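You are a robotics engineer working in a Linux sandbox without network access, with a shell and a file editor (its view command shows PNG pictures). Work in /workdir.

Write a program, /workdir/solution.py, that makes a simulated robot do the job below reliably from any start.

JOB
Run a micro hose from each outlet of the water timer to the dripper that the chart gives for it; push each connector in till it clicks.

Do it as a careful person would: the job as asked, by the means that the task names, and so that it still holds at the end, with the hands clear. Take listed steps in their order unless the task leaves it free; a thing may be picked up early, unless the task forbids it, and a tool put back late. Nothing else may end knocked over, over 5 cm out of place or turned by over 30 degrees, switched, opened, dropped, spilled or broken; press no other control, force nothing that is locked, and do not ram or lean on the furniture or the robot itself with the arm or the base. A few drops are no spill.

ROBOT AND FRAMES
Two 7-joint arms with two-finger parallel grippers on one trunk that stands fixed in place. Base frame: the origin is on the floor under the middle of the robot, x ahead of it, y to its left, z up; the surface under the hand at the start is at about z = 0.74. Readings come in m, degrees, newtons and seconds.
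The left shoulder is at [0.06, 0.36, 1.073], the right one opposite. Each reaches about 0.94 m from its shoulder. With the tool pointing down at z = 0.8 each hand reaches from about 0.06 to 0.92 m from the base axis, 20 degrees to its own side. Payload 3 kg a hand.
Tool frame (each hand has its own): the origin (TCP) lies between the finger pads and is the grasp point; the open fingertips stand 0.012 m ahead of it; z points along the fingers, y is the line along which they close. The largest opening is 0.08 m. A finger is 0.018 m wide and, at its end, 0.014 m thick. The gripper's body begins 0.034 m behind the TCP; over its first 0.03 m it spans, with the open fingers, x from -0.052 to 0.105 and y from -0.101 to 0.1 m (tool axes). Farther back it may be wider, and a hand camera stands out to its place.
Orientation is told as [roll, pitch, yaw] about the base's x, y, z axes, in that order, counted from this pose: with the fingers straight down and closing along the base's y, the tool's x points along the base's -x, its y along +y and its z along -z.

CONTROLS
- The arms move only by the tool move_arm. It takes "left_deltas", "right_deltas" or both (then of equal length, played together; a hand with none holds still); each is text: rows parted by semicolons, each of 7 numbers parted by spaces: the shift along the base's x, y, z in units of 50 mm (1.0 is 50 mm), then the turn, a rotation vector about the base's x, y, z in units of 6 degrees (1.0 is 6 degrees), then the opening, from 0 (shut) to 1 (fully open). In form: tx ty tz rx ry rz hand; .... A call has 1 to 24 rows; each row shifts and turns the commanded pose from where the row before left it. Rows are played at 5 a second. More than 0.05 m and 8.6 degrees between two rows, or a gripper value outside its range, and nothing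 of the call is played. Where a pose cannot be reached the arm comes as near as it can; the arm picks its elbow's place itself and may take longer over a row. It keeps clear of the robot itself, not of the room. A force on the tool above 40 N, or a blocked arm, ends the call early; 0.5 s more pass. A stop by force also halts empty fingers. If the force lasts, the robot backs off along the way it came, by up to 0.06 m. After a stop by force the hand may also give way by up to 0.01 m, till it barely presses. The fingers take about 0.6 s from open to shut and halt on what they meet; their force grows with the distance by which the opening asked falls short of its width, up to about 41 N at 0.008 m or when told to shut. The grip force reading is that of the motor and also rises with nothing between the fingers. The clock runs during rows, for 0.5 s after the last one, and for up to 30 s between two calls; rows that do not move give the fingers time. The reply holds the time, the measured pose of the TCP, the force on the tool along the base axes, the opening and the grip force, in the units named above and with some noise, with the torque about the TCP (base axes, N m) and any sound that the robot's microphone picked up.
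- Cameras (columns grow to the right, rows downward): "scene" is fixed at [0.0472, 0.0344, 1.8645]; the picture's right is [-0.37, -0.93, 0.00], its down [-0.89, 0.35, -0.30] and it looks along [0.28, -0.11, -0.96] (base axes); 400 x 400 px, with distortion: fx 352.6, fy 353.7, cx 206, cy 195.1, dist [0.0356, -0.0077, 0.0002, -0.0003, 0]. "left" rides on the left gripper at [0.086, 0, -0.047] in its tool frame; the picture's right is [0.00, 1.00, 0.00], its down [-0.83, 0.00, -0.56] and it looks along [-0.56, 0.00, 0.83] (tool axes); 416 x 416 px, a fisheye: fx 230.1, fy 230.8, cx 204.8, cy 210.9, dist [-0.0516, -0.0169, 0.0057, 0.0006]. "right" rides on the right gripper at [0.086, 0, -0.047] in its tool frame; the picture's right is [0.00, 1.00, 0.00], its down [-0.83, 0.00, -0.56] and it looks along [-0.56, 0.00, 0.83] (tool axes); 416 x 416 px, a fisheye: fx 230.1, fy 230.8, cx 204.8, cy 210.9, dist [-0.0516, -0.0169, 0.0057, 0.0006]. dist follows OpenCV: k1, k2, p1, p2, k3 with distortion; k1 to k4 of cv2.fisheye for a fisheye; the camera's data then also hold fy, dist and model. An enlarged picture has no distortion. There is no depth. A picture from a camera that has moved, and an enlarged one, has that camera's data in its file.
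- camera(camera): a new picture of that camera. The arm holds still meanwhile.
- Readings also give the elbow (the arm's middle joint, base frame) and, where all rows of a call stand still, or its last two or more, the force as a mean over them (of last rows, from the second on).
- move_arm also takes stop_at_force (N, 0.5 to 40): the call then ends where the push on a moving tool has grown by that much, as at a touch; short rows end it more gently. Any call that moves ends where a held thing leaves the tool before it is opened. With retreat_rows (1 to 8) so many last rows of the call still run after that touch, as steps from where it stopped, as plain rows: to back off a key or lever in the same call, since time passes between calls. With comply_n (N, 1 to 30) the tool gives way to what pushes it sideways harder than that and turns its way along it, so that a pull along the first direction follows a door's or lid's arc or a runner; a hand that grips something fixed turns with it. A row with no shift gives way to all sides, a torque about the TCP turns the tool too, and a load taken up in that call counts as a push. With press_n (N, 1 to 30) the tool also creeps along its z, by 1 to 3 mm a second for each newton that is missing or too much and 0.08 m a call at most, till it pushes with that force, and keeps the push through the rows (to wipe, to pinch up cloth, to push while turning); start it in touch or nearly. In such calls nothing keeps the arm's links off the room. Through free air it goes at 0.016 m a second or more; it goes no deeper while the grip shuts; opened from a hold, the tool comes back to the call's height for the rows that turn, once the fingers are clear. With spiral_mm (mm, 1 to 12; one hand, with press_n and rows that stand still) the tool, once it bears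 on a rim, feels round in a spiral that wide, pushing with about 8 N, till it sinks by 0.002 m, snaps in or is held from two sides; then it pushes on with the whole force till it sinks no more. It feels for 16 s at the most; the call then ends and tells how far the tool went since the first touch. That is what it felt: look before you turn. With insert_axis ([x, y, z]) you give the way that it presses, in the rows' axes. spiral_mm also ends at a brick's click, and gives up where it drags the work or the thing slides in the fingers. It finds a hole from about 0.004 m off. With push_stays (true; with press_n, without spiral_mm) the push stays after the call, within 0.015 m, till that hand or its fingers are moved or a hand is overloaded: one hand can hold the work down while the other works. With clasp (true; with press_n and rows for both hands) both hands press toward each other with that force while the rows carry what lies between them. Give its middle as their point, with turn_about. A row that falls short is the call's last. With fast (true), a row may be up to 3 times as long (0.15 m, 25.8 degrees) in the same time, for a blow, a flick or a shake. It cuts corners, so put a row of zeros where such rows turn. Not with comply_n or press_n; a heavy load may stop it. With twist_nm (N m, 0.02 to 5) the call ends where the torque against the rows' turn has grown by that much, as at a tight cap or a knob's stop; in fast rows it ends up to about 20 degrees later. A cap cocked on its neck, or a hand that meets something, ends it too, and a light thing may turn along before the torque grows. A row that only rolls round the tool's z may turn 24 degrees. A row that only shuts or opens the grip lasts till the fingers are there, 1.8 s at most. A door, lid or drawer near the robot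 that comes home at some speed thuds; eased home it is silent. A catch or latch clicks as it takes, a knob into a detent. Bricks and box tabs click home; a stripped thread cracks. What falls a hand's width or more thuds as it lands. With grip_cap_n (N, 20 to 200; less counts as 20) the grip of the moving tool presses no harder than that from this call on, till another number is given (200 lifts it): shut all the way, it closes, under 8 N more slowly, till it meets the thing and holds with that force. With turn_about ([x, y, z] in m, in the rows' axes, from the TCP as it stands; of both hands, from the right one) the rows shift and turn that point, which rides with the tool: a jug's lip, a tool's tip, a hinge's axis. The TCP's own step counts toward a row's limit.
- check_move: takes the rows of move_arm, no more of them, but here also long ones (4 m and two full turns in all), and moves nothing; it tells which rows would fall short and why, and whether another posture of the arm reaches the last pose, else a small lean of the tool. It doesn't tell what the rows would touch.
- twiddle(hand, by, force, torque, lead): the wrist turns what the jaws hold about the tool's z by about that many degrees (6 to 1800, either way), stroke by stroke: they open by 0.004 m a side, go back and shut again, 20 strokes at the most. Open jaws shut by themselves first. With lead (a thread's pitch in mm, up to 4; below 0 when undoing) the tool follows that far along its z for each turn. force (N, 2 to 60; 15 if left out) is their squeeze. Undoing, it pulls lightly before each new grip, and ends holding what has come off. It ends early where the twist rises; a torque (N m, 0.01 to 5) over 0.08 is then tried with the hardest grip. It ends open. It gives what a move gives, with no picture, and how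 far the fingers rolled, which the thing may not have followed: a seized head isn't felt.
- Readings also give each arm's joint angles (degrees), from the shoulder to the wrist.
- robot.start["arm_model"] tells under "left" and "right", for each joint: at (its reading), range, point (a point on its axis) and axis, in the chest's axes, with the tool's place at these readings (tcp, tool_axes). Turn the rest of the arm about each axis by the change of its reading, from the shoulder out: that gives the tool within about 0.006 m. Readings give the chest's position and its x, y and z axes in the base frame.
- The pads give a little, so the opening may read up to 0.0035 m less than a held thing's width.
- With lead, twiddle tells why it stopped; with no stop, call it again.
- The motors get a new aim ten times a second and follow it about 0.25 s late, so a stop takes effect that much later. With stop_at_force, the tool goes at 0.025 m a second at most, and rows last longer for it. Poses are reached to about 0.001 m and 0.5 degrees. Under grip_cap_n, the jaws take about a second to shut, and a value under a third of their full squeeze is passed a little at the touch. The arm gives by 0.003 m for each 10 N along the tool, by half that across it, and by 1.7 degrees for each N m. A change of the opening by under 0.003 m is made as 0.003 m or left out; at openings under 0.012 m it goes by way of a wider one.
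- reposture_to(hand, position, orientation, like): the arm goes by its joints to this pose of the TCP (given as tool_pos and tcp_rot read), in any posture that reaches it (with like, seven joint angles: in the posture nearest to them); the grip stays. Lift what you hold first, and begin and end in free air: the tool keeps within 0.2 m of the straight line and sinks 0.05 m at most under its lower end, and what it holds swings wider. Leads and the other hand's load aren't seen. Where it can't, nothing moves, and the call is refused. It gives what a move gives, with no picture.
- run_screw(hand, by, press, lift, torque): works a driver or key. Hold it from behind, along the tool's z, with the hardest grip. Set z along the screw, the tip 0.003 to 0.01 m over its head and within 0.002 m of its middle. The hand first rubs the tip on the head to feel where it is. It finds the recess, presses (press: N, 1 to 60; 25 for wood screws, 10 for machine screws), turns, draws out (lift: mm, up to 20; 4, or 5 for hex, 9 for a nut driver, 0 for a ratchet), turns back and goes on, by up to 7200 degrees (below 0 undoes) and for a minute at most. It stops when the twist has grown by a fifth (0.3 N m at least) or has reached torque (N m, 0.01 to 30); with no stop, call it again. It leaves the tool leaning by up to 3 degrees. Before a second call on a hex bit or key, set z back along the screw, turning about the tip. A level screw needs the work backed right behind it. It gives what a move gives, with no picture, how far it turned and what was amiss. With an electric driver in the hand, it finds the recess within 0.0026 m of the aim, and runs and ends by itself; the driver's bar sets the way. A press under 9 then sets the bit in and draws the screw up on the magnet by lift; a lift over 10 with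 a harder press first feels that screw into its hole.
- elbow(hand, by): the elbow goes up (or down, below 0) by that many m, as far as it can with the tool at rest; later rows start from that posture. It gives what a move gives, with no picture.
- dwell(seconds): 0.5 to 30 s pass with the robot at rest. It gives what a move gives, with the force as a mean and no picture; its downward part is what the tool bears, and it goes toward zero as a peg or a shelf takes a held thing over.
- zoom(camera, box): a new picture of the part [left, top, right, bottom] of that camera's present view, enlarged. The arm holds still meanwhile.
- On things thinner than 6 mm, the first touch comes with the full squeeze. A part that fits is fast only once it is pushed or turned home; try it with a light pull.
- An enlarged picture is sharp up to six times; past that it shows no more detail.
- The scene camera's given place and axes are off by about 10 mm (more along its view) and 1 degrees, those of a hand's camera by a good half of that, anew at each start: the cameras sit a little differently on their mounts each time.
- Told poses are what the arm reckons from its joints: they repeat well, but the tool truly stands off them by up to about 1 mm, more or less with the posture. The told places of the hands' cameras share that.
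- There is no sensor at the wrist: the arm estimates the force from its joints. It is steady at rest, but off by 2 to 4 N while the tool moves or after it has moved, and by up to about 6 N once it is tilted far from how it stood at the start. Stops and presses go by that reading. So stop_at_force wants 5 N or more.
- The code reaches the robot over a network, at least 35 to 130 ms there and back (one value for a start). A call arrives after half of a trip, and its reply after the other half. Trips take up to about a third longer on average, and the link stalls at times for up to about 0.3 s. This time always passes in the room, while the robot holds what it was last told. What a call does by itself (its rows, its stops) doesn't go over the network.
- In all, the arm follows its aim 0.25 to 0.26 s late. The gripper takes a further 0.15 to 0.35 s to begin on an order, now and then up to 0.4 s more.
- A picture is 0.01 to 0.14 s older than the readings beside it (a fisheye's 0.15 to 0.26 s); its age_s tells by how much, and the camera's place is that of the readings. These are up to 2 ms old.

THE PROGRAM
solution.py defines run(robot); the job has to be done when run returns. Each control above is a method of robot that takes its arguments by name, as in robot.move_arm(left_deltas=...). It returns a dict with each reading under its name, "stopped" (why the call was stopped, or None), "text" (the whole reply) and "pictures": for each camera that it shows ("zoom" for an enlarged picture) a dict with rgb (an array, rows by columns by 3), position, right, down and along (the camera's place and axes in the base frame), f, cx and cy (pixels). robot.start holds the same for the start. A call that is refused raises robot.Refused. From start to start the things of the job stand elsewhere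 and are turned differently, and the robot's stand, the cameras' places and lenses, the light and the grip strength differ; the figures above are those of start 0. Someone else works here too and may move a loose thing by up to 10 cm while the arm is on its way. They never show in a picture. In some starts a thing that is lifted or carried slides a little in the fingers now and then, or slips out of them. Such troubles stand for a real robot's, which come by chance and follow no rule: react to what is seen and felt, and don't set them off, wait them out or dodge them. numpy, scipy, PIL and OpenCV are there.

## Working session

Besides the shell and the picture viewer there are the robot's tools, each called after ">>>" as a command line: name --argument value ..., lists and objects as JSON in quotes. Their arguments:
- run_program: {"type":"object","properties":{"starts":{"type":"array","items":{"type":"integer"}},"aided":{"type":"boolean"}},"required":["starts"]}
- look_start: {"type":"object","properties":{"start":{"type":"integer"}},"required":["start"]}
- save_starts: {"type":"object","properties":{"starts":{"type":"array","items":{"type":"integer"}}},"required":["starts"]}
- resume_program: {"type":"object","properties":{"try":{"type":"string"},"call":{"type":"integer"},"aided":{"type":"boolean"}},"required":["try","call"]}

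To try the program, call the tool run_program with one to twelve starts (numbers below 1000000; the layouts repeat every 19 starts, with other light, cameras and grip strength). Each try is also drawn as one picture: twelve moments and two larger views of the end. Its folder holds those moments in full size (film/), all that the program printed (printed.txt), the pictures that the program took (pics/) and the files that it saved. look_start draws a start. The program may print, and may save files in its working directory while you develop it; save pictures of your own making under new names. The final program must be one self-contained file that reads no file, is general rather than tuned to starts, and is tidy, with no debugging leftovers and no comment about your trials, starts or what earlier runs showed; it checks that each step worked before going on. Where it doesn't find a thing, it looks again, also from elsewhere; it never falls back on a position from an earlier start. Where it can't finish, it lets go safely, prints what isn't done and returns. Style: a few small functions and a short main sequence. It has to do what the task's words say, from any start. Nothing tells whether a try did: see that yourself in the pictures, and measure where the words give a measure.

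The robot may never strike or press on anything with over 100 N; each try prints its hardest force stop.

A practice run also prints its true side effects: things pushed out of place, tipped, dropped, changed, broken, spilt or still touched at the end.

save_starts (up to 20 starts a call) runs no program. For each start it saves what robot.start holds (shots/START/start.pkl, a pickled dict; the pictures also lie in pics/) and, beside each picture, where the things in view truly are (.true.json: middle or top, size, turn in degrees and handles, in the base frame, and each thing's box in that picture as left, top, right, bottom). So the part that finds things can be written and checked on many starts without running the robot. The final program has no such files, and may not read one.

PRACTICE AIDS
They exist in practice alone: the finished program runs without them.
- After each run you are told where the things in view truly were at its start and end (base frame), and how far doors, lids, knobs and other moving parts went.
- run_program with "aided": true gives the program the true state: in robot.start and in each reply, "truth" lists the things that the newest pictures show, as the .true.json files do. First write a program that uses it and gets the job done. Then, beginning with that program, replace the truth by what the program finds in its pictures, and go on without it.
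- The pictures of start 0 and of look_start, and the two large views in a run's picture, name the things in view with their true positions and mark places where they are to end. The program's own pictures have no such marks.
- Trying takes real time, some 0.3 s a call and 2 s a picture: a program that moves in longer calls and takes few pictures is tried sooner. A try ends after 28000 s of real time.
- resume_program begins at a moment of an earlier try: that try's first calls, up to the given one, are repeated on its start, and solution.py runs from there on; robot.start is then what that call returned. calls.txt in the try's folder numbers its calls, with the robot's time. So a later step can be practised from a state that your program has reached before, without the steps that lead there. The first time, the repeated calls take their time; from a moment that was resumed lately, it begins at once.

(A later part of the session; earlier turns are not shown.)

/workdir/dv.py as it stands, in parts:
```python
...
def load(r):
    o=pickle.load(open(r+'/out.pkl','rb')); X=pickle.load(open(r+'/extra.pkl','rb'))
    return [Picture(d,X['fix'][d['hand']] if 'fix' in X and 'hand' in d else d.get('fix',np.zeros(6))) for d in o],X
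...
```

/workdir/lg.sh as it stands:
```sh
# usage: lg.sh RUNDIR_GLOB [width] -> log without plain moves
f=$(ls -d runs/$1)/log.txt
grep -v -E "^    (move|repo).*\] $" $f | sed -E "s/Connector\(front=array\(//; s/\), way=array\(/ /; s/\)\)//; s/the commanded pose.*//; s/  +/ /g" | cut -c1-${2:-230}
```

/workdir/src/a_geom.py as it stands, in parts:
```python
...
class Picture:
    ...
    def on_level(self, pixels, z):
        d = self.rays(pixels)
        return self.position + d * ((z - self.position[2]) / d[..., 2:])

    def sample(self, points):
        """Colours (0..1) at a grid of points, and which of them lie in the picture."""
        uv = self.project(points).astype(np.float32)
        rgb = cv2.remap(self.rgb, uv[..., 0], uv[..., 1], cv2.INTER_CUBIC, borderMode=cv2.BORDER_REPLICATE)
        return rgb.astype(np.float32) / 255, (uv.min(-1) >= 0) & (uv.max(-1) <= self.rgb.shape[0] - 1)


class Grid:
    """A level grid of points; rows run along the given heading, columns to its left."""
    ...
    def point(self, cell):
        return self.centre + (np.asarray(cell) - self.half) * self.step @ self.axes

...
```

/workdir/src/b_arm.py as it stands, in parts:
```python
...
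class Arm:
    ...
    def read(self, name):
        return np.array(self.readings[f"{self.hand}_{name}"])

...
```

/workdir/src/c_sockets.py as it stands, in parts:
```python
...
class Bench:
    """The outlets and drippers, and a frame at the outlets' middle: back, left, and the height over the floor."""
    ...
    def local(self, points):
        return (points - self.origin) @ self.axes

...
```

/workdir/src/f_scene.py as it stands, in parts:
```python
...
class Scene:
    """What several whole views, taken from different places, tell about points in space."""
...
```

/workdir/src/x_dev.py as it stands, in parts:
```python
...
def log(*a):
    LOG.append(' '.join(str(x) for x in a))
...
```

>>> run_program --starts '[0,2,16,11]'

```text
start 0: the program ran to its end; ended at 1417 s after 1053 calls; force stops 0; side effects: none; picture: runs/022_start0/film.png
truly, at the start (base frame, m): micro hose middle [0.238, 0.249, 0.744]; hose connector middle [0.258, 0.434, 0.747], turned 172.0 degrees; hose connector middle [0.218, 0.063, 0.747], turned 172.0 degrees; micro hose middle [0.223, -0.343, 0.744]; hose connector middle [0.249, -0.158, 0.747], turned 167.0 degrees; hose connector middle [0.204, -0.529, 0.747], turned 171.0 degrees; micro hose middle [0.256, 0.095, 0.744]; hose connector middle [0.306, 0.272, 0.747], turned 97.0 degrees; hose connector middle [0.234, -0.09, 0.747], turned 175.0 degrees; micro hose middle [0.35, -0.299, 0.746]; hose connector middle [0.271, -0.132, 0.747], turned 17.0 degrees; hose connector middle [0.476, -0.427, 0.748], turned -121.0 degrees; micro hose middle [0.314, 0.161, 0.744]; hose connector middle [0.315, 0.347, 0.747], turned 179.0 degrees; hose connector middle [0.312, -0.025, 0.747], turned 179.0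 degrees; micro hose middle [0.33, -0.278, 0.744]
truly, at the end (base frame, m): micro hose middle [0.467, -0.187, 0.889]; hose connector middle [0.418, -0.113, 0.792], turned 0.0 degrees; hose connector middle [0.49, -0.275, 0.808], turned 180.0 degrees; micro hose middle [0.466, 0.09, 0.888]; hose connector middle [0.49, 0.175, 0.808], turned 0.0 degrees; hose connector middle [0.417, 0.013, 0.792], turned -180.0 degrees; micro hose middle [0.46, -0.104, 0.89]; hose connector middle [0.418, -0.029, 0.792], turned 29.0 degrees; hose connector middle [0.49, -0.185, 0.808], turned 180.0 degrees; micro hose middle [0.464, 0.007, 0.89]; hose connector middle [0.49, 0.085, 0.808], turned -4.0 degrees; hose connector middle [0.417, -0.071, 0.792], turned -118.0 degrees; micro hose middle [0.461, -0.126, 0.887]; hose connector middle [0.418, -0.155, 0.792], turned -97.0 degrees; hose connector middle [0.49, -0.095, 0.808], turned 180.0 degrees; micro hose middle [0.477, 0.025, 0.888]
D1 there is no room to take the connector
D2 there is no room to take the connector
D3 there is no room to take the connector
D3 no loose hose is in view
O3 there is no room to take the connector
O3 there is no room to take the connector
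O1 there is no room to take the connector
O1 there is no room to take the connector
O5 the connector did not click

start 2: the program ran to its end; ended at 803 s after 567 calls; force stops 0; side effects: none; picture: runs/022_start2/film.png
truly, at the start (base frame, m): micro hose middle [0.248, 0.149, 0.744]; hose connector middle [0.247, 0.336, 0.747], turned 180.0 degrees; hose connector middle [0.248, -0.037, 0.747], turned 180.0 degrees; micro hose middle [0.243, -0.416, 0.746]; hose connector middle [0.296, -0.242, 0.748], turned -122.0 degrees; hose connector middle [0.237, -0.601, 0.747], turned -171.0 degrees; micro hose middle [0.288, 0.09, 0.744]; hose connector middle [0.275, 0.276, 0.747], turned -177.0 degrees; hose connector middle [0.3, -0.096, 0.747], turned -177.0 degrees; micro hose middle [0.248, -0.291, 0.744]; hose connector middle [0.214, -0.107, 0.747], turned -179.0 degrees; hose connector middle [0.278, -0.477, 0.747], turned 177.0 degrees; micro hose middle [0.377, 0.126, 0.744]; hose connector middle [0.415, 0.308, 0.747], turned 168.0 degrees; hose connector middle [0.34, -0.057, 0.747], turned 168.0 degrees; micro hose middle [0.357, -0.355, 0.744]
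truly, at the end (base frame, m): micro hose middle [0.48, -0.379, 0.831]; hose connector middle [0.361, -0.426, 0.75], turned 37.0 degrees; hose connector middle [0.49, -0.285, 0.808], turned -179.0 degrees; micro hose middle [0.479, 0.076, 0.833]; hose connector middle [0.49, -0.015, 0.808], turned 2.0 degrees; hose connector middle [0.363, 0.128, 0.75], turned 139.0 degrees; micro hose middle [0.416, 0.379, 0.744]; hose connector middle [0.232, 0.375, 0.748], turned 86.0 degrees; hose connector middle [0.596, 0.425, 0.748], turned -65.0 degrees; micro hose middle [0.541, 0.195, 0.809]; hose connector middle [0.491, 0.075, 0.808], turned 0.0 degrees; hose connector middle [0.513, 0.353, 0.748], turned 75.0 degrees; micro hose middle [0.377, 0.126, 0.744]; hose connector middle [0.415, 0.308, 0.747], turned 168.0 degrees; hose connector middle [0.34, -0.057, 0.747], turned 168.0 degrees; micro hose middle [0.542, -0.496, 0.807]
D0 the connector is not held well
D1 a place is out of the left arm's reach
D1 a place is out of the left arm's reach
D2 no loose hose is in view
D2 there is no room to take the connector
D2 no loose hose is in view
D2 no loose hose is in view
D2 no loose hose is in view
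D2 no loose hose is in view
gave up no loose hose is in view

start 16: the program ran to its end; ended at 687 s after 505 calls; force stops 0; side effects: none; picture: runs/022_start16/film.png
truly, at the start (base frame, m): micro hose middle [0.275, 0.078, 0.744]; hose connector middle [0.291, -0.107, 0.747], turned -175.0 degrees; micro hose middle [0.265, -0.44, 0.744]; hose connector middle [0.259, -0.254, 0.747], turned -179.0 degrees; hose connector middle [0.27, -0.627, 0.747], turned -179.0 degrees; micro hose middle [0.368, 0.095, 0.744]; hose connector middle [0.401, 0.278, 0.747], turned 172.0 degrees; hose connector middle [0.336, -0.089, 0.747], turned 171.0 degrees; micro hose middle [0.311, -0.441, 0.746]; hose connector middle [0.338, -0.257, 0.747], turned -90.0 degrees; hose connector middle [0.31, -0.625, 0.747], turned -171.0 degrees; micro hose middle [0.378, 0.021, 0.745]; hose connector middle [0.361, 0.206, 0.748], turned -135.0 degrees; hose connector middle [0.388, -0.165, 0.747], turned 180.0 degrees; micro hose middle [0.324, -0.382, 0.744]; hose connector middle [0.281, -0.204, 0.747], turned -174.0 degrees
truly, at the end (base frame, m): micro hose middle [0.526, -0.426, 0.831]; hose connector middle [0.407, -0.464, 0.749], turned 37.0 degrees; hose connector middle [0.54, -0.335, 0.808], turned -179.0 degrees; micro hose middle [0.52, 0.028, 0.828]; hose connector middle [0.54, -0.065, 0.808], turned 1.0 degrees; hose connector middle [0.393, 0.078, 0.752], turned -131.0 degrees; micro hose middle [0.369, 0.095, 0.744]; hose connector middle [0.401, 0.278, 0.747], turned 170.0 degrees; hose connector middle [0.336, -0.089, 0.748], turned 169.0 degrees; micro hose middle [0.594, -0.532, 0.819]; hose connector middle [0.576,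 -0.688, 0.749], turned 87.0 degrees; hose connector middle [0.54, -0.425, 0.808], turned -179.0 degrees; micro hose middle [0.379, 0.021, 0.745]; hose connector middle [0.361, 0.206, 0.748], turned -96.0 degrees; hose connector middle [0.388, -0.165, 0.747], turned -178.0 degrees; micro hose middle [0.592, 0.115, 0.818]
D0 a place is out of the left arm's reach
D1 there is no room to take the connector
D2 no loose hose is in view
D2 no loose hose is in view
D2 a place is out of the left arm's reach
D2 the left hand did not get where it should
D2 no loose hose is in view
D2 no loose hose is in view
gave up no loose hose is in view

start 11: the program ran to its end; ended at 205 s after 205 calls; force stops 0; side effects: none; picture: runs/022_start11/film.png
truly, at the start (base frame, m): micro hose middle [0.493, 0.163, 0.746]; hose connector middle [0.459, 0.342, 0.747], turned -67.0 degrees; hose connector middle [0.5, -0.022, 0.747], turned -174.0 degrees; micro hose middle [0.506, -0.344, 0.744]; hose connector middle [0.48, -0.161, 0.747], turned -176.0 degrees; hose connector middle [0.538, -0.527, 0.747], turned -170.0 degrees; micro hose middle [0.494, 0.202, 0.746]; hose connector middle [0.519, 0.387, 0.747], turned 178.0 degrees; hose connector middle [0.454, 0.02, 0.747], turned -138.0 degrees; micro hose middle [0.569, -0.244, 0.746]; hose connector middle [0.497, -0.074, 0.747], turned -164.0 degrees; hose connector middle [0.683, -0.384, 0.748], turned -39.0 degrees; micro hose middle [0.579, 0.235, 0.744]; hose connector middle [0.601, 0.42, 0.747], turned 173.0 degrees; hose connector middle [0.558, 0.049, 0.747], turned 173.0 degrees; micro hose middle [0.603, -0.294, 0.744]
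truly, at the end (base frame, m): micro hose middle [0.493, 0.163, 0.746]; hose connector middle [0.459, 0.342, 0.747], turned -67.0 degrees; hose connector middle [0.5, -0.022, 0.747], turned -174.0 degrees; micro hose middle [0.506, -0.344, 0.744]; hose connector middle [0.48, -0.161, 0.747], turned -176.0 degrees; hose connector middle [0.538, -0.527, 0.747], turned -170.0 degrees; micro hose middle [0.494, 0.202, 0.746]; hose connector middle [0.519, 0.387, 0.747], turned 178.0 degrees; hose connector middle [0.454, 0.02, 0.747], turned -138.0 degrees; micro hose middle [0.569, -0.244, 0.746]; hose connector middle [0.497, -0.074, 0.747], turned -164.0 degrees; hose connector middle [0.683, -0.384, 0.748], turned -39.0 degrees; micro hose middle [0.579, 0.235, 0.744]; hose connector middle [0.601, 0.42, 0.747], turned 173.0 degrees; hose connector middle [0.558, 0.049, 0.747], turned 173.0 degrees; micro hose middle [0.603, -0.294, 0.744]
D0 a place is out of the left arm's reach
D0 a place is out of the left arm's reach
D0 a place is out of the left arm's reach
D0 a place is out of the left arm's reach
D0 a place is out of the left arm's reach
D0 a place is out of the left arm's reach
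gave up a place is out of the left arm's reach
```

```bash
cd /workdir; sh lg.sh 022_start11 200 | head -24; grep -B3 -A3 "^travel" runs/022_start11/log.txt | head -24 | sed -E "s/  +/ /g" | cut -c1-200
```

```text
survey 0.12375970382933556 110 [ 0.6683 -0.0508 0.7837 -0.0004 0.042 ] [ 0.7402 -0.0508 0.7996 -0.0002 0.0899] [-0.0007 -0.0002 -0.0074 0.0003 -0.0001 0.0065] [-0.0008 0.0021 -0.0206 -0.0024 0.0017 -0
chart [2 0 4 1 5 3]
=== D0
travel [10, -10, 10, 130, 0, 55, 0]
refused it found no way there; nothing moved
travel [-80, -65, 118, 135, 100, 40, -80]
refused it found no way there; nothing moved
travel [-35, 50, 65, 135, -100, 45, 40]
refused it found no way there; nothing moved
TROUBLE a place is out of the left arm's reach
peek 24 trouble
travel [10, -10, 10, 130, 0, 55, 0]
refused it found no way there; nothing moved
travel [-80, -65, 118, 135, 100, 40, -80]
refused it found no way there; nothing moved
travel [-35, 50, 65, 135, -100, 45, 40]
refused it found no way there; nothing moved
TROUBLE a place is out of the left arm's reach
peek 29 trouble
travel [10, -10, 10, 130, 0, 55, 0]
refused it found no way there; nothing moved
travel [-80, -65, 118, 135, 100, 40, -80]
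refused it found no way there; nothing moved
travel [-35, 50, 65, 135, -100, 45, 40]
 repo r 90.7 [0.3794, -0.4999, 1.0806] [0.0, 0.0, 0.2] F [0.9, 0.4, 0.9] w 0.0799 q [-11, -37, -12, 152, -8, 65, -17] 
 move l 94.1 [0.7272, 0.2767, 1.0472] [0.1, 20.1, -0.3] F [-2.2, 0.3, -1.4] w 0.0799 q [2, 41, 8, 60, -3, 100, 8] 
 move l 96.3 [0.5573, 0.2789, 1.0239] [-0.1, 9.9, 0.0] F [-2.9, 0.7, -0.1] w 0.0799 q [-1, 1, 10, 123, 2, 66, 8] 
travel [10, -10, 10, 130, 0, 55, 0]
refused it found no way there; nothing moved
travel [-80, -65, 118, 135, 100, 40, -80]
refused it found no way there; nothing moved
travel [-35, 50, 65, 135, -100, 45, 40]
refused it found no way there; nothing moved
TROUBLE a place is out of the left arm's reach
peek 24 trouble
--
 repo r 111.6 [0.3799, -0.4995, 1.0799] [0.0, 0.1, 0.2] F [0.6, 1.0, 1.8] w 0.0799 q [-10, -37, -12, 152, -8, 65, -16] 
 move l 115.0 [0.711, 0.2745, 1.051] [-0.1, 19.9, -0.1] F [-3.1, -0.1, -1.4] w 0.0799 q [2, 36, 8, 68, -2, 97, 9] 
 move l 117.1 [0.548, 0.2662, 1.0533] [-0.3, 9.8, 0.0] F [-1.8, 0.4, 0.5] w 0.0799 q [1, -2, 9, 122, 2, 70, 9] 
travel [10, -10, 10, 130, 0, 55, 0]
refused it found no way there; nothing moved
travel [-80, -65, 118, 135, 100, 40, -80]
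refused it found no way there; nothing moved
travel [-35, 50, 65, 135, -100, 45, 40]
refused it found no way there; nothing moved
TROUBLE a place is out of the left arm's reach
peek 29 trouble
--
```

```bash
cd /workdir && sh lg.sh 022_start2 170 | grep -v -E "^(peek|slid|sunk|eased| move.*(went since|snap))" | awk '/^end/{ if ($NF<4) print; next} {print}' | head -150
```

```text
survey 0.1655599543237739 113 [ 0.4187 -0.1503 0.7849 -0.0002 0.042 ] [ 0.4907 -0.1503 0.8009 0.0002 0.09 ] [ 0.0059 -0.002 0.0004 0.0037 0.003 0.0063] [ 0.0023 0.0018 -0
chart [2 0 4 1 5 3]
=== D0
scene [20, 21, 22, 23, 24, 25]
end [-0.0013 0.4673 0.7466] [ 0.2487 0.9635 -0.0996] 0.00
end [-0.1205 -0.0884 0.75 ] [ 0.4244 0.9048 -0.0347] 0.00
end [-0.0901 -0.0151 0.7532] [-0.1555 0.9778 0.1406] 1.00
end [-0.203 0.0498 0.7517] [-0.0389 0.9992 0.012 ] 0.00
traced [-0.203 0.0498 0.7517] [-0.1419 -0.3094 0.7494] 0.57
tail to [0.053 0.4944 0.7483]
refit 26 [ 0.2124, -0.1016, 0.742 ] [-0.1571, 0.7613, -0.6291] 0.93 0.69 moved [-3.2917 -1.2071 -9.7062]
refit 27 [ 0.2128, -0.0997, 0.7482] [-0.1394, 0.9902, -0.0019] 0.94 0.88 moved [0.3965 1.9373 6.1962]
refit 28 [ 0.2126, -0.0996, 0.7483] [-0.1402, 0.9901, 0.0009] 0.94 0.50 moved [-0.2297 0.0964 0.1054]
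held 29 [21.3998 -4.1975 19.2889] 2.1 0.00 0.33 0.0
TROUBLE the connector is not held well
scene [31, 32, 33, 34, 35, 36]
end [-0.2042 0.0493 0.7535] [-0.1162 0.9781 0.1724] 0.00
end [-0.089 -0.0155 0.7528] [-0.1388 0.9836 0.1154] 1.00
end [0.0001 0.4684 0.745 ] [ 0.2897 0.9519 -0.1002] 0.00
end [-0.119 -0.0869 0.7522] [0.4436 0.8901 0.1041] 0.00
end [0.0625 0.0523 0.804 ] [-0.5718 0.2879 0.7683] 2.19
traced [-0.2042 0.0493 0.7535] [-0.1406 -0.3089 0.7498] 0.60
tail to [0.053 0.4944 0.7483]
refit 37 [ 0.2124, -0.1 , 0.7489] [-0.15 , 0.9886, 0.0105] 0.68 0.79 moved [-2.1204 0.9654 -4.6236]
refit 38 [ 0.2125, -0.1004, 0.7473] [-0.1406, 0.989 , -0.0466] 0.89 0.82 moved [ 0.1065 -0.4269 -1.5228]
refit 39 [ 0.2123, -0.1002, 0.7469] [-0.1287, 0.9913, -0.0265] 0.92 0.45 moved [-0.1801 0.1841 -0.3954]
held 40 [14.4109 -0.4585 27.3367] 42.7 0.95 0.65 0.0137
pushed [-0.015 0.6219 11.1565] 1.2 True [-0.4 5.9 30.3]
=== D5
scene [44, 45, 46, 47, 48, 49]
end [-0.0318 -0.399 0.7478] [ 0.1585 -0.9872 0.0178] 0.00
end [-0.1695 0.1038 0.7528] [ 0.0083 -0.9996 0.0277] 0.00
end [-0.1189 0.0443 0.7532] [ 0.0368 -0.9937 0.1062] 1.00
end [-0.0803 0.0837 0.7522] [-0.19 -0.9781 0.0853] 1.02
end [0.0612 0.0504 0.8102] [-0.607 0.1144 0.7865] 1.89
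traced [-0.1695 0.1038 0.7528] [-0.1702 0.4668 0.7534] 0.26
traced [-0.0318 -0.399 0.7478] [-0.0864 -0.0399 0.7482] 0.56
tail to [ 0.0532 -0.4945 0.7483]
refit 50 [ 0.3875, -0.5477, 0.7474] [ 0.161 , -0.9869, -0.0091] 0.87 0.85 moved [ 0.5892 1.5758 -0.4086]
refit 51 [ 0.3874, -0.5472, 0.7465] [ 0.1551, -0.984 , -0.0877] 0.82 0.82 moved [-0.0769 0.4848 -0.9063]
refit 52 [ 0.3873, -0.547 , 0.7476] [ 0.1587, -0.9873, -0.0056] 0.87 0.65 moved [-0.0902 0.1992 1.1364]
held 53 [14.4083 0.5997 26.2806] 44.9 0.90 0.87 0.0137
pushed [ 1.59 0.4397 11.2708] 2.1 True [-0.1 -3.5 28.2]
=== D1
scene [57, 58, 59, 60, 61, 62]
end [-0.0037 0.4674 0.748 ] [ 0.1685 0.9854 -0.0233] 0.00
end [-0.1173 -0.0801 0.7512] [0.3068 0.9501 0.0557] 0.00
end [0.0909 0.5113 0.7464] [-0.2399 0.9477 -0.2104] 0.11
end [0.0552 0.0551 0.8079] [-0.6991 0.3468 0.6254] 1.65
traced [-0.1173 -0.0801 0.7512] [-0.1829 -0.4345 0.7459] 0.64
tail to [-0.1017 0.3418 0.7483]
travel [10, -10, 10, 130, 0, 55, 0]
travel [-80, -65, 118, 135, 100, 40, -80]
travel [-35, 50, 65, 135, -100, 45, 40]
blocked a place is out of the left arm's reach
lay_out [-0.1173 -0.0801 0.7512] [-0.1203 -0.0896 0.7569] -107.89622845058501 -> [-0.1704 -0.0747 0.7593] -92.00000000000007
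TROUBLE a place is out of the left arm's reach
scene [64, 65, 66, 67, 68, 69]
end [-0.1697 -0.0625 0.7547] [0.041 0.9854 0.165 ] 0.00
end [-0.0047 0.4681 0.7476] [ 0.1653 0.9802 -0.1094] 0.00
end [0.09 0.5121 0.7476] [-0.3157 0.9323 -0.1768] 0.09
traced [-0.1697 -0.0625 0.7547] [-0.1817 -0.4235 0.751 ] 0.65
tail to [-0.0944 0.3477 0.7483]
travel [10, -10, 10, 130, 0, 55, 0]
travel [-80, -65, 118, 135, 100, 40, -80]
travel [-35, 50, 65, 135, -100, 45, 40]
blocked a place is out of the left arm's reach
lay_out [-0.1697 -0.0625 0.7547] [-0.1701 -0.0724 0.7569] -92.38292687942415 -> [-0.1664 0.0162 0.7593] -92.00000000000001
TROUBLE a place is out of the left arm's reach
scene [71, 72, 73, 74, 75, 76]
end [-0.1648 0.0275 0.7511] [0.0807 0.9967 0.0008] 0.00
end [-0.0034 0.4685 0.7457] [ 0.1493 0.9828 -0.1089] 0.00
end [0.091 0.5118 0.7467] [-0.2421 0.9502 -0.1962] 0.10
traced [-0.1648 0.0275 0.7511] [-0.1798 -0.3334 0.7485] 0.64
tail to [-0.1017 0.3418 0.7483]
refit 77 [ 0.2517, -0.1221, 0.7479] [ 0.0618, 0.998 , -0.0135] 0.85 0.85 moved [-2.1866 0.7089 -3.1865]
refit 78 [ 0.2516, -0.1219, 0.7456] [ 0.0573, 0.9849, -0.1631] 0.94 0.79 moved [-0.1556 0.1926 -2.3191]
refit 79 [ 0.2518, -0.122 , 0.747 ] [ 0.0825, 0.9964, -0.021 ] 0.92 0.57 moved [ 0.2085 -0.0961 1.4227]
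held 80 [14.8063 -0.3448 27.4625] 45.3 0.96 0.86 0.0137
pushed [ 1.4877 0.2332 11.5693] 1.5 True [-1.9 4.7 29.2]
=== D4
scene [84, 85, 86, 87, 88, 89]
end [-0.1193 0.0461 0.7543] [ 0.0087 -0.9886 0.1504] 1.00
end [-0.1707 0.1049 0.751 ] [-0.0154 -0.9989 0.0441] 0.00
end [-0.065 0.2745 0.7492] [-0.9719 -0.1368 -0.1914] 1.54
end [ 0.0939 -0.5162 0.7428] [-0.2733 -0.9421 -0.1944] 0.08
end [-0.0805 0.0831 0.7527] [-0.2014 -0.9747 0.0974] 1.38
traced [-0.1707 0.1049 0.751 ] [-0.1709 0.468 0.7505] 0.30
tail to [-0.0867 -0.3535 0.7483]
refit 90 [ 0.2493, -0.0449, 0.7478] [ 0.0117, -0.9997, -0.0195] 0.80 0.85 moved [ 1.3354 0.5257 -3.2009]
refit 91 [ 0.2495, -0.0445, 0.7466] [ 0.0132, -0.9924, -0.1224] 0.88 0.82 moved [ 0.1817 0.3719 -1.2485]
refit 92 [ 0.2496, -0.0445, 0.7481] [-0.0041, -1. , 0.0052] 0.87 0.44 moved [0.0434 0.0384 1.5141]
held 93 [14.8034 0.6104 26.2806] 45.9 0.91 0.79 0.0137
pushed [ 1.6622 0.634 11.4271] 1.7 True [ 0.7 2.9 23.7]
=== D2
scene [97, 98, 99, 100, 101, 102]
end [-0.0635 0.2757 0.7442] [-0.907 -0.1462 -0.3949] 0.73
end [-0.0027 0.468 0.7468] [ 0.1657 0.982 -0.0909] 0.00
end [0.0909 0.5109 0.7496] [-0.2029 0.9615 -0.1852] 0.06
traced [-0.0027 0.468 0.7468] [-0.0977 0.179 0.8832] 0.00
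traced [0.0909 0.5109 0.7496] [0.0663 0.214 0.8325] 0.06
traced [-0.0635 0.2757 0.7442] [0.0682 0.1333 0.8248] 0.43
traced [-0.1445 0.4342 0.7489] [-0.1207 0.0739 0.7499] 0.23
traced [-0.0681 -0.275 0.7538] [ 0.073 -0.1364 0.8293] 0.45
traced [-0.1174 0.045 0.752 ] [-0.1408 0.4054 0.7515] 0.25
traced [ 0.0934 -0.5148 0.7414] [ 0.0711 -0.226 0.8253] 0.31
traced [-0.0817 0.0849 0.7543] [-0.0094 0.4368 0.755 ] 0.11
TROUBLE no loose hose is in view
scene [104, 105, 106, 107, 108, 109]
end [-0.0023 0.4686 0.7458] [ 0.1859 0.9786 -0.0882] 0.00
end [-0.0662 0.2714 0.7517] [-0.9529 -0.2861 -0.1008] 1.30
end [0.0914 0.5119 0.7472] [-0.268 0.9443 -0.1909] 0.08
traced [-0.0023 0.4686 0.7458] [-0.1083 0.1787 0.8664] 0.01
traced [0.0914 0.5119 0.7472] [0.0464 0.2184 0.9558] 0.01
traced [-0.0662 0.2714 0.7517] [0.0417 0.1229 0.959 ] 0.19
traced [-0.1437 0.4352 0.7469] [-0.1198 0.0739 0.7497] 0.29
traced [-0.0669 -0.2753 0.7479] [ 0.0704 -0.1355 0.8261] 0.39
traced [-0.1183 0.0445 0.7509] [-0.1416 0.4061 0.7545] 0.33
tail to [-0.1571 0.188 0.7483]
blocked there is no room to take the connector
lay_out [-0.1183 0.0445 0.7509] [-0.1194 0.0644 0.7569] -86.98168306669575 -> [0.1674 0.5704 0.7623] 28.000000000000014
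TROUBLE there is no room to take the connector
scene [111, 112, 113, 114, 115, 116]
end [-0.0642 0.2749 0.7485] [-0.945 -0.158 -0.2863] 0.39
end [-0.0033 0.4689 0.7454] [ 0.1598 0.9822 -0.0983] 0.00
end [0.0886 0.51 0.7497] [-0.3602 0.9225 -0.1388] 0.17
end [0.0661 0.0572 0.8067] [-0.4866 0.4981 0.7178] 3.00
traced [-0.0033 0.4689 0.7454] [-0.0245 0.172 0.8875] 0.02
traced [-0.0642 0.2749 0.7485] [0.0699 0.1333 0.8282] 0.42
traced [0.0886 0.51 0.7497] [0.0534 0.2308 0.8672] 0.07
traced [0.0661 0.0572 0.8067] [ 0.3374 -0.1332 0.7447] -0.08
traced [-0.1958 0.5217 0.7516] [0.1587 0.559 0.7563] -0.00
traced [-0.0678 -0.2759 0.7509] [ 0.0725 -0.1368 0.8292] 0.38
traced [ 0.0875 -0.5093 0.7557] [ 0.0719 -0.2272 0.8236] 0.28
traced [-0.0795 0.0839 0.7542] [0.0832 0.2462 0.8546] 0.06
TROUBLE no loose hose is in view
scene [118, 119, 120, 121, 122, 123]
end [-0.0015 0.4671 0.7481] [ 0.2282 0.9731 -0.0318] 0.00
end [-0.0654 0.2739 0.7493] [-0.96 -0.1313 -0.2473] 0.58
end [0.0906 0.5122 0.7473] [-0.281 0.944 -0.1729] 0.14
end [0.0664 0.0545 0.8065] [-0.4745 0.4599 0.7506] 3.19
traced [-0.0015 0.4671 0.7481] [-0.097 0.172 0.8745] -0.01
traced [0.0906 0.5122 0.7473] [0.2594 0.1935 0.7717] -0.11
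traced [-0.0654 0.2739 0.7493] [0.0721 0.1354 0.8251] 0.35
traced [0.0664 0.0545 0.8065] [ 0.1195 -0.176 0.8681] 0.04
traced [-0.1945 0.5205 0.753 ] [-0.0424 0.3876 1.0177] 0.02
traced [-0.0665 -0.275 0.752 ] [ 0.0727 -0.1395 0.8285] 0.43
traced [ 0.0885 -0.5099 0.7525] [ 0.0689 -0.2262 0.8226] 0.27
traced [-0.0818 0.0847 0.754 ] [0.0836 0.2478 0.8528] 0.03
TROUBLE no loose hose is in view
```

```bash
cd /workdir && cat > t22.py <<'E'
exec(open('dv.py').read())
r=sys.argv[1]; ix=eval(sys.argv[2])
P,X=load('runs/'+r); b=Bench(X['S'][:6],X['S'][6:]); sc=Scene([P[i] for i in ix],b)
a=np.hstack([p.rgb[:,:,::-1] for p,m in sc.views]); e=np.hstack([cv2.cvtColor((np.nan_to_num(m[0],nan=0.3)*255).astype(np.uint8),cv2.COLOR_GRAY2BGR) for p,m in sc.views])
n=a.shape[1]//2
cv2.imwrite('v/a.png',np.vstack([a[:350,:n],e[:350,:n],a[:350,n:],e[:350,n:]]))
E
python3 t22.py 022_start2 "range(97,103)"
```

```text
(no output)
```

View /workdir/v/a.png

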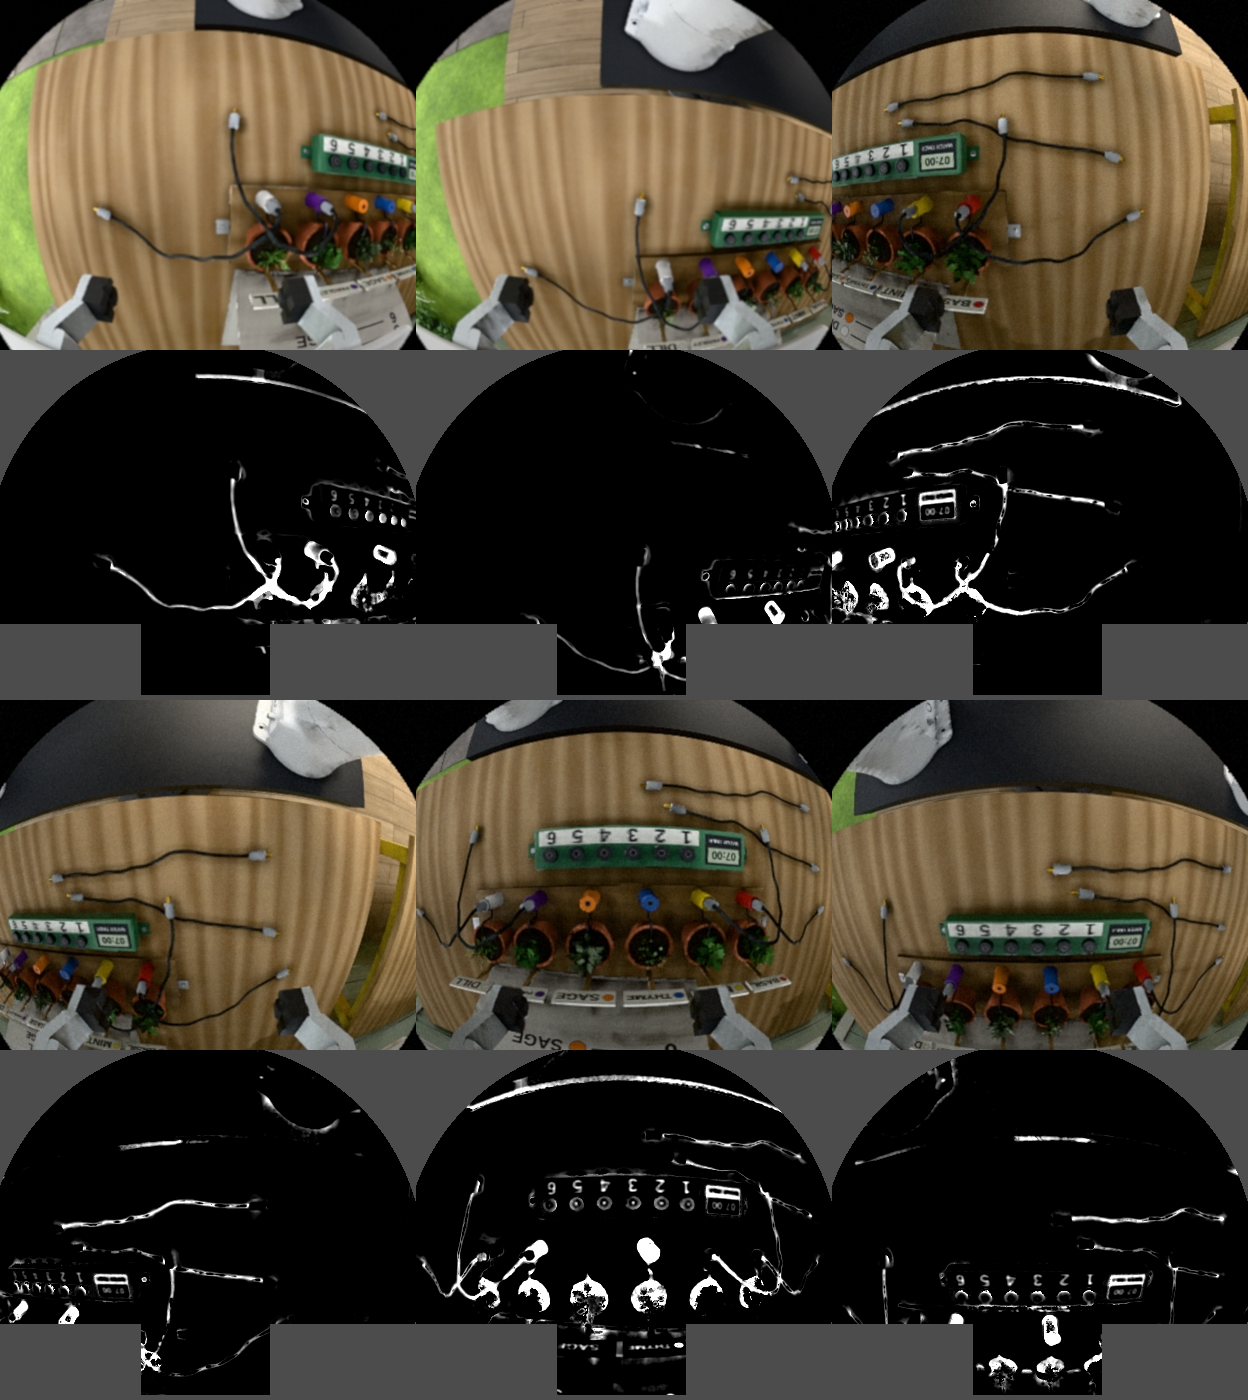

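```bash
cd /workdir && cat > t23.py <<'E'
exec(open('dv.py').read())
for r,ixs in (('022_start2',(97,99,101)),('022_start0',(20,22)),('022_start16',(20,22)),('022_start11',(20,22)),('020_start12',(20,)),('020_start3',(20,)),('014_start8',(-1,))):
  P,X=load('runs/'+r); b=Bench(X['S'][:6],X['S'][6:])
  for i in ixs:
    if i<0: i=[j for j,p in enumerate(P) if p.fisheye][-1]
    p=P[i]; logs=np.log(p.rgb.astype(np.float32)/255+0.03)
    rgb,seen=p.sample(Grid(b.point(-0.13,0,b.table),(0.08,0.5),0.005,b.yaw).points); wood=np.median(rgb[seen],0)
    red,green,blue=np.moveaxis(logs-np.log(wood+0.03),-1,0)
    dark=cv2.morphologyEx(logs.max(-1),cv2.MORPH_BLACKHAT,np.ones((15,15),np.uint8))
    yy,xx=np.indices(dark.shape); W=b.local(p.on_level(np.stack([xx,yy],-1).astype(float),b.table))
    front=(W[...,0]>-0.21)&(W[...,0]<-0.07)&(abs(W[...,1])<0.5)&(np.hypot(xx-208,yy-208)<190)
    m=front&(dark>0.9)
    pl=(W[...,0]>0.17)&(W[...,0]<0.24)&(abs(W[...,1])<0.25)&(yy<280)&(2*green-red-blue>0.3)&(green>red+0.4)
    f=lambda v,m:np.percentile(v[m],[10,50,90]).round(2) if m.sum() else None
    print(r,i,p.data['hand'][0],'wood',(wood*255).round(),'hose',np.median(p.rgb[m],0),'cool',f(blue-red,m),'leaf',f(2*green-red-blue,m),'g-r',f(green-red,m),'| plant',np.median(p.rgb[pl],0) if pl.sum() else 0,f(2*green-red-blue,pl))
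E
python3 t23.py
```

```text
022_start2 97 r wood [158. 128.  89.] hose [nan nan nan] cool None leaf None g-r None | plant [30. 51. 14.] [0.72 1.19 1.87]
022_start2 99 l wood [134. 108.  73.] hose [32. 24. 10.] cool [-0.72 -0.29  0.01] leaf [0.02 0.2  0.49] g-r [-0.14 -0.04  0.05] | plant [14. 31.  5.] [0.77 1.39 1.9 ]
022_start2 101 l wood [129. 105.  73.] hose [36. 26. 11.] cool [-0.72 -0.37 -0.05] leaf [0.02 0.21 0.42] g-r [-0.2  -0.07  0.04] | plant [15. 32.  6.] [0.69 1.41 2.04]
022_start0 20 r wood [134. 106.  75.] hose [34. 25. 17.] cool [-0.41 -0.02  0.33] leaf [-0.14 -0.01  0.18] g-r [-0.13 -0.02  0.12] | plant [26. 43.  9.] [0.88 1.36 1.91]
022_start0 22 l wood [118.  90.  57.] hose [21. 13.  4.] cool [-0.58 -0.23  0.18] leaf [-0.33  0.03  0.3 ] g-r [-0.32 -0.09  0.06] | plant [22. 41.  6.] [1.   1.53 2.03]
022_start16 20 r wood [147. 114.  75.] hose [31. 23. 11.] cool [-0.61 -0.17  0.14] leaf [-0.01  0.15  0.43] g-r [-0.12 -0.01  0.09] | plant [32. 49.  8.] [0.89 1.42 1.93]
022_start16 22 l wood [157. 119.  73.] hose [39. 27.  9.] cool [-0.83 -0.33  0.09] leaf [0.03 0.24 0.55] g-r [-0.18 -0.04  0.08] | plant [46. 67. 13.] [0.9  1.42 2.07]
022_start11 20 r wood [184. 149. 104.] hose [53. 44. 29.] cool [-0.28  0.02  0.22] leaf [-0.03  0.04  0.18] g-r [-0.05  0.03  0.1 ] | plant [34. 57. 13.] [0.79 1.3  2.12]
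022_start11 22 l wood [169. 131.  89.] hose [49. 36. 20.] cool [-0.38 -0.1   0.12] leaf [-0.    0.08  0.23] g-r [-0.08 -0.01  0.07] | plant [29. 48.  7.] [0.91 1.49 2.02]
020_start12 20 l wood [166. 142. 110.] hose [47. 44. 39.] cool [0.   0.21 0.37] leaf [-0.09 -0.03  0.04] g-r [0.01 0.08 0.16] | plant [16.  31.5  9. ] [0.76 1.23 1.83]
020_start3 20 l wood [185. 150. 108.] hose [62. 50. 35.] cool [-0.19  0.    0.22] leaf [-0.07  0.    0.11] g-r [-0.06  0.01  0.09] | plant [29. 47. 13.] [0.7  1.13 1.67]
014_start8 23 r wood [144. 117.  85.] hose [33. 26. 18.] cool [-0.5   0.    0.26] leaf [-0.18 -0.06  0.14] g-r [-0.2  -0.03  0.07] | plant [19. 40.  6.] [1.02 1.52 2.36]
numpy/_core/fromnumeric.py:3860: RuntimeWarning: Mean of empty slice.
  return _methods._mean(a, axis=axis, dtype=dtype,
numpy/_core/_methods.py:136: RuntimeWarning: invalid value encountered in divide
  ret = um.true_divide(
```

```bash
cd /workdir && sh lg.sh 022_start0 190 | grep -v -E "^(peek|slid|sunk|eased|end|tail to| move.*(went since|snap))" | awk '/^refit/{n++; if (n%3==1) print; next} {print}' | tail -n +3 | cut -c1-190
```

```text
=== D0
scene [20, 21, 22, 23, 24, 25]
traced [-0.1686 -0.1003 0.7523] [-0.2145 -0.4603 0.7455] 0.65
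travel [10, -10, 10, 130, 0, 55, 0]
refit 26 [ 0.2503, -0.1513, 0.7463] [ 0.1885, 0.9819, -0.0169] 0.78 0.78 moved [ 1.1721 -0.9782 -6.0134]
held 29 [15.5085 0.2917 26.6374] 45.8 0.96 0.66 0.0137
pushed [ 3.7179 0.0976 11.0194] 2.7 True [ 0.4 4. 29.9]
=== D5
scene [33, 34, 35, 36, 37, 38]
traced [-0.2005 0.1054 0.7537] [-0.1623 0.4666 0.7482] 0.50
refit 39 [0.2171, 0.0556, 0.747 ] [-0.1015, -0.9948, -0.0116] 0.82 0.81 moved [-0.1123 0.1237 -6.6826]
held 42 [16.3431 -0.1134 26.8521] 45.7 0.91 0.93 0.0137
pushed [0.4813 0.9505 8.4779] 1.4 True [ 0.6 -1.1 19.8]
=== D1
scene [46, 47, 48, 49, 50, 51]
traced [-0.148 -0.0755 0.7513] [-0.0916 -0.429 0.7423] 0.48
blocked there is no room to take the connector
lay_out [-0.148 -0.0755 0.7513] [-0.1459 -0.0853 0.7555] -78.01183756257025 -> [-0.1908 -0.0829 0.7579] -73.99999999999999
TROUBLE there is no room to take the connector
scene [53, 54, 55, 56, 57, 58]
traced [-0.1956 -0.0708 0.7508] [-0.0892 -0.4039 0.7415] 0.57
refit 59 [ 0.2235, -0.1206, 0.7458] [-0.4 , 0.9163, -0.0219] 0.90 0.89 moved [ 1.4272 0.0974 -5.0004]
held 62 [15.8794 0.2407 27.0807] 45.5 0.97 0.72 0.0137
pushed [ 1.322 0.2996 11.6171] 1.7 True [-2.7 0. 26. ]
=== D4
scene [66, 67, 68, 69, 70, 71]
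traced [-0.1841 -0.0491 0.751 ] [-0.1199 0.3034 0.7485] 0.35
refit 72 [ 0.2332, -0.0979, 0.7464] [-0.0477, -0.9988, -0.0141] 0.91 0.91 moved [-0.3945 1.1232 -4.5797]
held 75 [15.826 0.1893 27.2099] 45.7 0.95 0.97 0.0137
pushed [0.5554 1.9816 9.7616] 1.7 True [ 1.7 2.1 29.2]
=== D2
scene [79, 80, 81, 82, 83, 84]
traced [-0.0534 0.2708 0.7486] [0.0466 0.1534 0.9166] 0.11
traced [-0.0917 -0.0358 0.7525] [-0.0879 -0.3975 0.747 ] 0.56
blocked there is no room to take the connector
lay_out [-0.0917 -0.0358 0.7525] [-0.0917 -0.0457 0.7555] -89.883200660369 -> [-0.175 -0.0482 0.7579] -75.99999999999999
TROUBLE there is no room to take the connector
scene [86, 87, 88, 89, 90, 91]
traced [-0.1779 -0.0356 0.7531] [-0.0917 -0.3865 0.7491] 0.52
refit 92 [ 0.2402, -0.0857, 0.7469] [-0.2344, 0.9721, -0.0099] 0.89 0.85 moved [ 0.3303 -0.0741 -6.2275]
held 95 [15.137 0.4416 27.4314] 45.1 0.97 0.59 0.0137
pushed [-0.7969 0.4519 10.9221] 1.4 True [-0.9 6.7 28.3]
=== D3
scene [99, 100, 101, 102, 103, 104]
traced [-0.1157 0.2136 0.7483] [0.0697 0.0403 0.8262] 0.42
traced [-0.0527 -0.3016 0.7471] [ 0.0706 -0.1313 0.8281] 0.45
traced [-0.105 0.016 0.7527] [-0.1037 0.3775 0.7515] 0.34
blocked there is no room to take the connector
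lay_out [-0.105 0.016 0.7527] [-0.1054 0.026 0.7555] 92.41928747744498 -> [-0.1731 -0.0165 0.7579] 80.0
TROUBLE there is no room to take the connector
scene [106, 107, 108, 109, 110, 111]
traced [-0.1756 -0.027 0.7514] [-0.097 0.32 0.7515] 0.28
traced [-0.1346 0.1926 0.7468] [0.0704 0.044 0.827 ] 0.43
traced [-0.0526 -0.3019 0.7474] [ 0.0699 -0.1336 0.8265] 0.46
traced [ 0.0982 -0.4975 0.7434] [ 0.0723 -0.2257 0.8248] 0.37
traced [-0.0552 0.2689 0.7486] [0.0637 0.1144 0.86 ] 0.35
traced [-0.0961 0.3512 0.7421] [-0.1706 0.001 0.7499] 0.28
traced [0.0979 0.4961 0.7485] [0.0614 0.2452 0.8852] -0.01
TROUBLE no loose hose is in view
scene [113, 114, 115, 116, 117, 118]
traced [-0.1751 -0.027 0.751 ] [-0.0966 0.3242 0.7486] 0.33
refit 119 [ 0.2422, -0.0757, 0.7467] [-0.1802, -0.9836, -0.0086] 0.75 0.87 moved [-0.4245 1.2761 -4.3223]
held 122 [16.8839 -0.0749 28.03 ] 45.8 0.96 0.99 0.0137
pushed [0.4678 1.428 9.8778] 1.2 True [-2.3 -1.6 28.3]
=== O2
scene [126, 127, 128, 129, 130, 131]
ties [-0.1375 0.1957 0.7399] 0.54 [-0.062 -0.1655 0.7501] 0.14 [-0.0564 0.2677 0.7538] -0.09
refit 132 [0.2825, 0.1432, 0.7456] [-0.9303, 0.0935, -0.3546] 0.85 0.91 moved [ 2.27 -2.4627 5.7814]
held 135 [15.9671 0.2757 27.1914] 45.6 0.93 0.58 0.0137
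pushed [ 0.2163 0.3257 11.6857] 2.1 True [-2.9 0.4 29.7]
=== O3
scene [139, 140, 141, 142, 143, 144]
ties [-0.0538 -0.3008 0.7486] 0.08 [-0.0618 -0.1642 0.7497] 0.58
blocked there is no room to take the connector
lay_out [-0.0618 -0.1642 0.7497] [ 0.0025 -0.1845 0.7781] -10.490799656585935 -> [-0.1049 -0.1025 0.7771] 17.99999999999997
TROUBLE there is no room to take the connector
scene [146, 147, 148, 149, 150, 151]
ties [-0.1678 -0.1324 0.7469] 0.62 [-0.0518 -0.3031 0.744 ] 0.09
blocked there is no room to take the connector
lay_out [-0.1678 -0.1324 0.7469] [-0.1381 -0.1337 0.7609] -2.3680439081776115 -> [-0.1517 -0.0845 0.7647] 10.0
TROUBLE there is no room to take the connector
scene [153, 154, 155, 156, 157, 158]
ties [-0.0519 -0.3009 0.7473] 0.03 [-0.1837 -0.0904 0.7436] 0.50
refit 159 [ 0.2379, -0.1394, 0.7462] [-0.8876, 0.0934, -0.4511] 0.89 0.90 moved [3.7849 0.9978 2.5857]
held 162 [15.4871 -0.1871 25.7676] 47.0 0.96 0.60 0.0137
pushed [-0.0963 1.1305 10.8426] 1.3 True [-2.4 3. 27.6]
 move r 934.7 [0.3304, -0.1541, 0.9393] [0.3, -13.8, -1.2] F [-0.5, -0.8, 2.2] w 0.0243 q [-71, 3, 120, 142, 156, -33, -110] ['right hand out of reach, approached as far as the arm can: row 
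 move r 935.6 [0.3306, -0.1527, 0.9404] [0.3, -13.8, -1.2] F [-1.5, -0.5, 2.1] w 0.0243 q [-71, 3, 120, 142, 156, -33, -110] ['right hand out of reach, approached as far as the arm can: row 
travel [10, -10, 10, 130, 0, 55, 0]
=== O1
scene [166, 167, 168, 169, 170, 171]
ties [-0.056 0.2695 0.7508] 0.57
blocked there is no room to take the connector
lay_out [-0.056 0.2695 0.7508] [-0.0051 0.281 0.7612] 14.241580489314373 -> [-0.0767 0.2785 0.7709] -43.999999999999986
TROUBLE there is no room to take the connector
scene [173, 174, 175, 176, 177, 178]
ties [-0.1154 0.3213 0.7444] 0.57
blocked there is no room to take the connector
lay_out [-0.1154 0.3213 0.7444] [-0.098 0.3178 0.7555] -12.377869392342248 -> [-0.0948 0.3076 0.7609] -46.00000000000006
TROUBLE there is no room to take the connector
scene [180, 181, 182, 183, 184, 185]
ties [-0.1114 0.3202 0.7458] 0.61
refit 186 [0.3101, 0.2705, 0.7456] [-0.8797, 0.2332, -0.4144] 0.80 0.90 moved [ 3.7392 0.341 -0.2232]
held 189 [15.3826 0.4265 26.4751] 47.8 0.95 0.44 0.0137
pushed [2.8351 0.1485 7.8581] 0.9 False [ 0.7 1.7 27.9]
pushed [2.7351 0.1485 7.9581] 0.9 False [ 0.5 2.2 30.5]
pushed [ 2.0351 0.1485 11.4581] 0.9 True [ 2.8 1.2 27.5]
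=== O4
scene [193, 194, 195, 196, 197, 198]
ties [-0.0516 -0.2993 0.7476] 0.60 [0.0581 0.0504 0.8074] 0.07
refit 199 [ 0.3675, -0.3505, 0.7453] [-0.925 , 0.0853, -0.3703] 0.81 0.92 moved [ 1.388 -1.2389 -2.3183]
held 202 [14.9446 -0.0011 26.1509] 49.0 0.96 0.81 0.0137
pushed [ 0.7868 1.5373 10.2666] 1.7 True [-0.7 -3.1 29.1]
=== O0
scene [206, 207, 208, 209, 210, 211]
ties [0.097 0.4948 0.7466] 0.27
refit 212 [0.517 , 0.4454, 0.7448] [-0.4043, 0.895 , -0.1884] 0.92 0.73 moved [ 2.2154 0.6132 -1.8193]
held 215 [15.6285 0.2619 27.0902] 47.8 0.95 0.47 0.0137
pushed [ 1.5186 0.1442 11.7881] 1.9 True [-1.4 -0.5 23.7]
=== O5
scene [219, 220, 221, 222, 223, 224]
ties [ 0.0943 -0.4932 0.7515] 0.50
refit 225 [ 0.5162, -0.5439, 0.7463] [-0.41 , -0.8941, -0.1803] 0.79 0.88 moved [ 4.2037 -0.7232 -5.1479]
held 228 [16.8552 0.0453 26.316 ] 49.9 0.90 0.97 0.0137
 move r 1301.0 [0.41, -0.115, 0.8086] [1.4, -47.7, -1.4] F [-0.8, -2.1, 4.0] w 0.0137 q [-61, -62, 118, 162, -8, -33, 90] ['right hand out of reach, approached as far as the arm can: row 1 (
pushed [1.0212 2.058 4.1641] 0.7 False [-0.8 -2.1 4. ]
 move r 1301.8 [0.41, -0.115, 0.8086] [1.4, -47.7, -1.4] F [-0.8, -2.1, 4.0] w 0.0137 q [-61, -62, 118, 162, -8, -33, 90] ['right hand out of reach, approached as far as the arm can: row 1 (
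pushed [1.0212 2.058 4.1641] 0.7 False [-0.8 -2.1 4. ]
 move r 1302.6 [0.41, -0.115, 0.8086] [1.4, -47.7, -1.4] F [-0.7, -2.1, 3.9] w 0.0137 q [-61, -62, 118, 162, -8, -33, 90] ['right hand out of reach, approached as far as the arm can: row 1 (
pushed [1.0212 2.058 4.1641] 0.7 False [-0.7 -2.1 3.9]
TROUBLE the connector did not click
scene [233, 234, 235, 236, 237, 238]
ties [ 0.0952 -0.4975 0.7413] 0.50 [0.062 0.049 0.8088] 0.10
refit 239 [ 0.5155, -0.5432, 0.746 ] [-0.4068, -0.8617, -0.3033] 0.80 0.89 moved [2.5904 4.3057 4.7479]
held 242 [17.2595 0.003 25.8981] 47.7 0.91 0.95 0.0137
pushed [0.5768 0.6492 9.4803] 0.8 True [-0.6 -4.6 25.5]
scene [247, 248, 249, 250, 251, 252]
```

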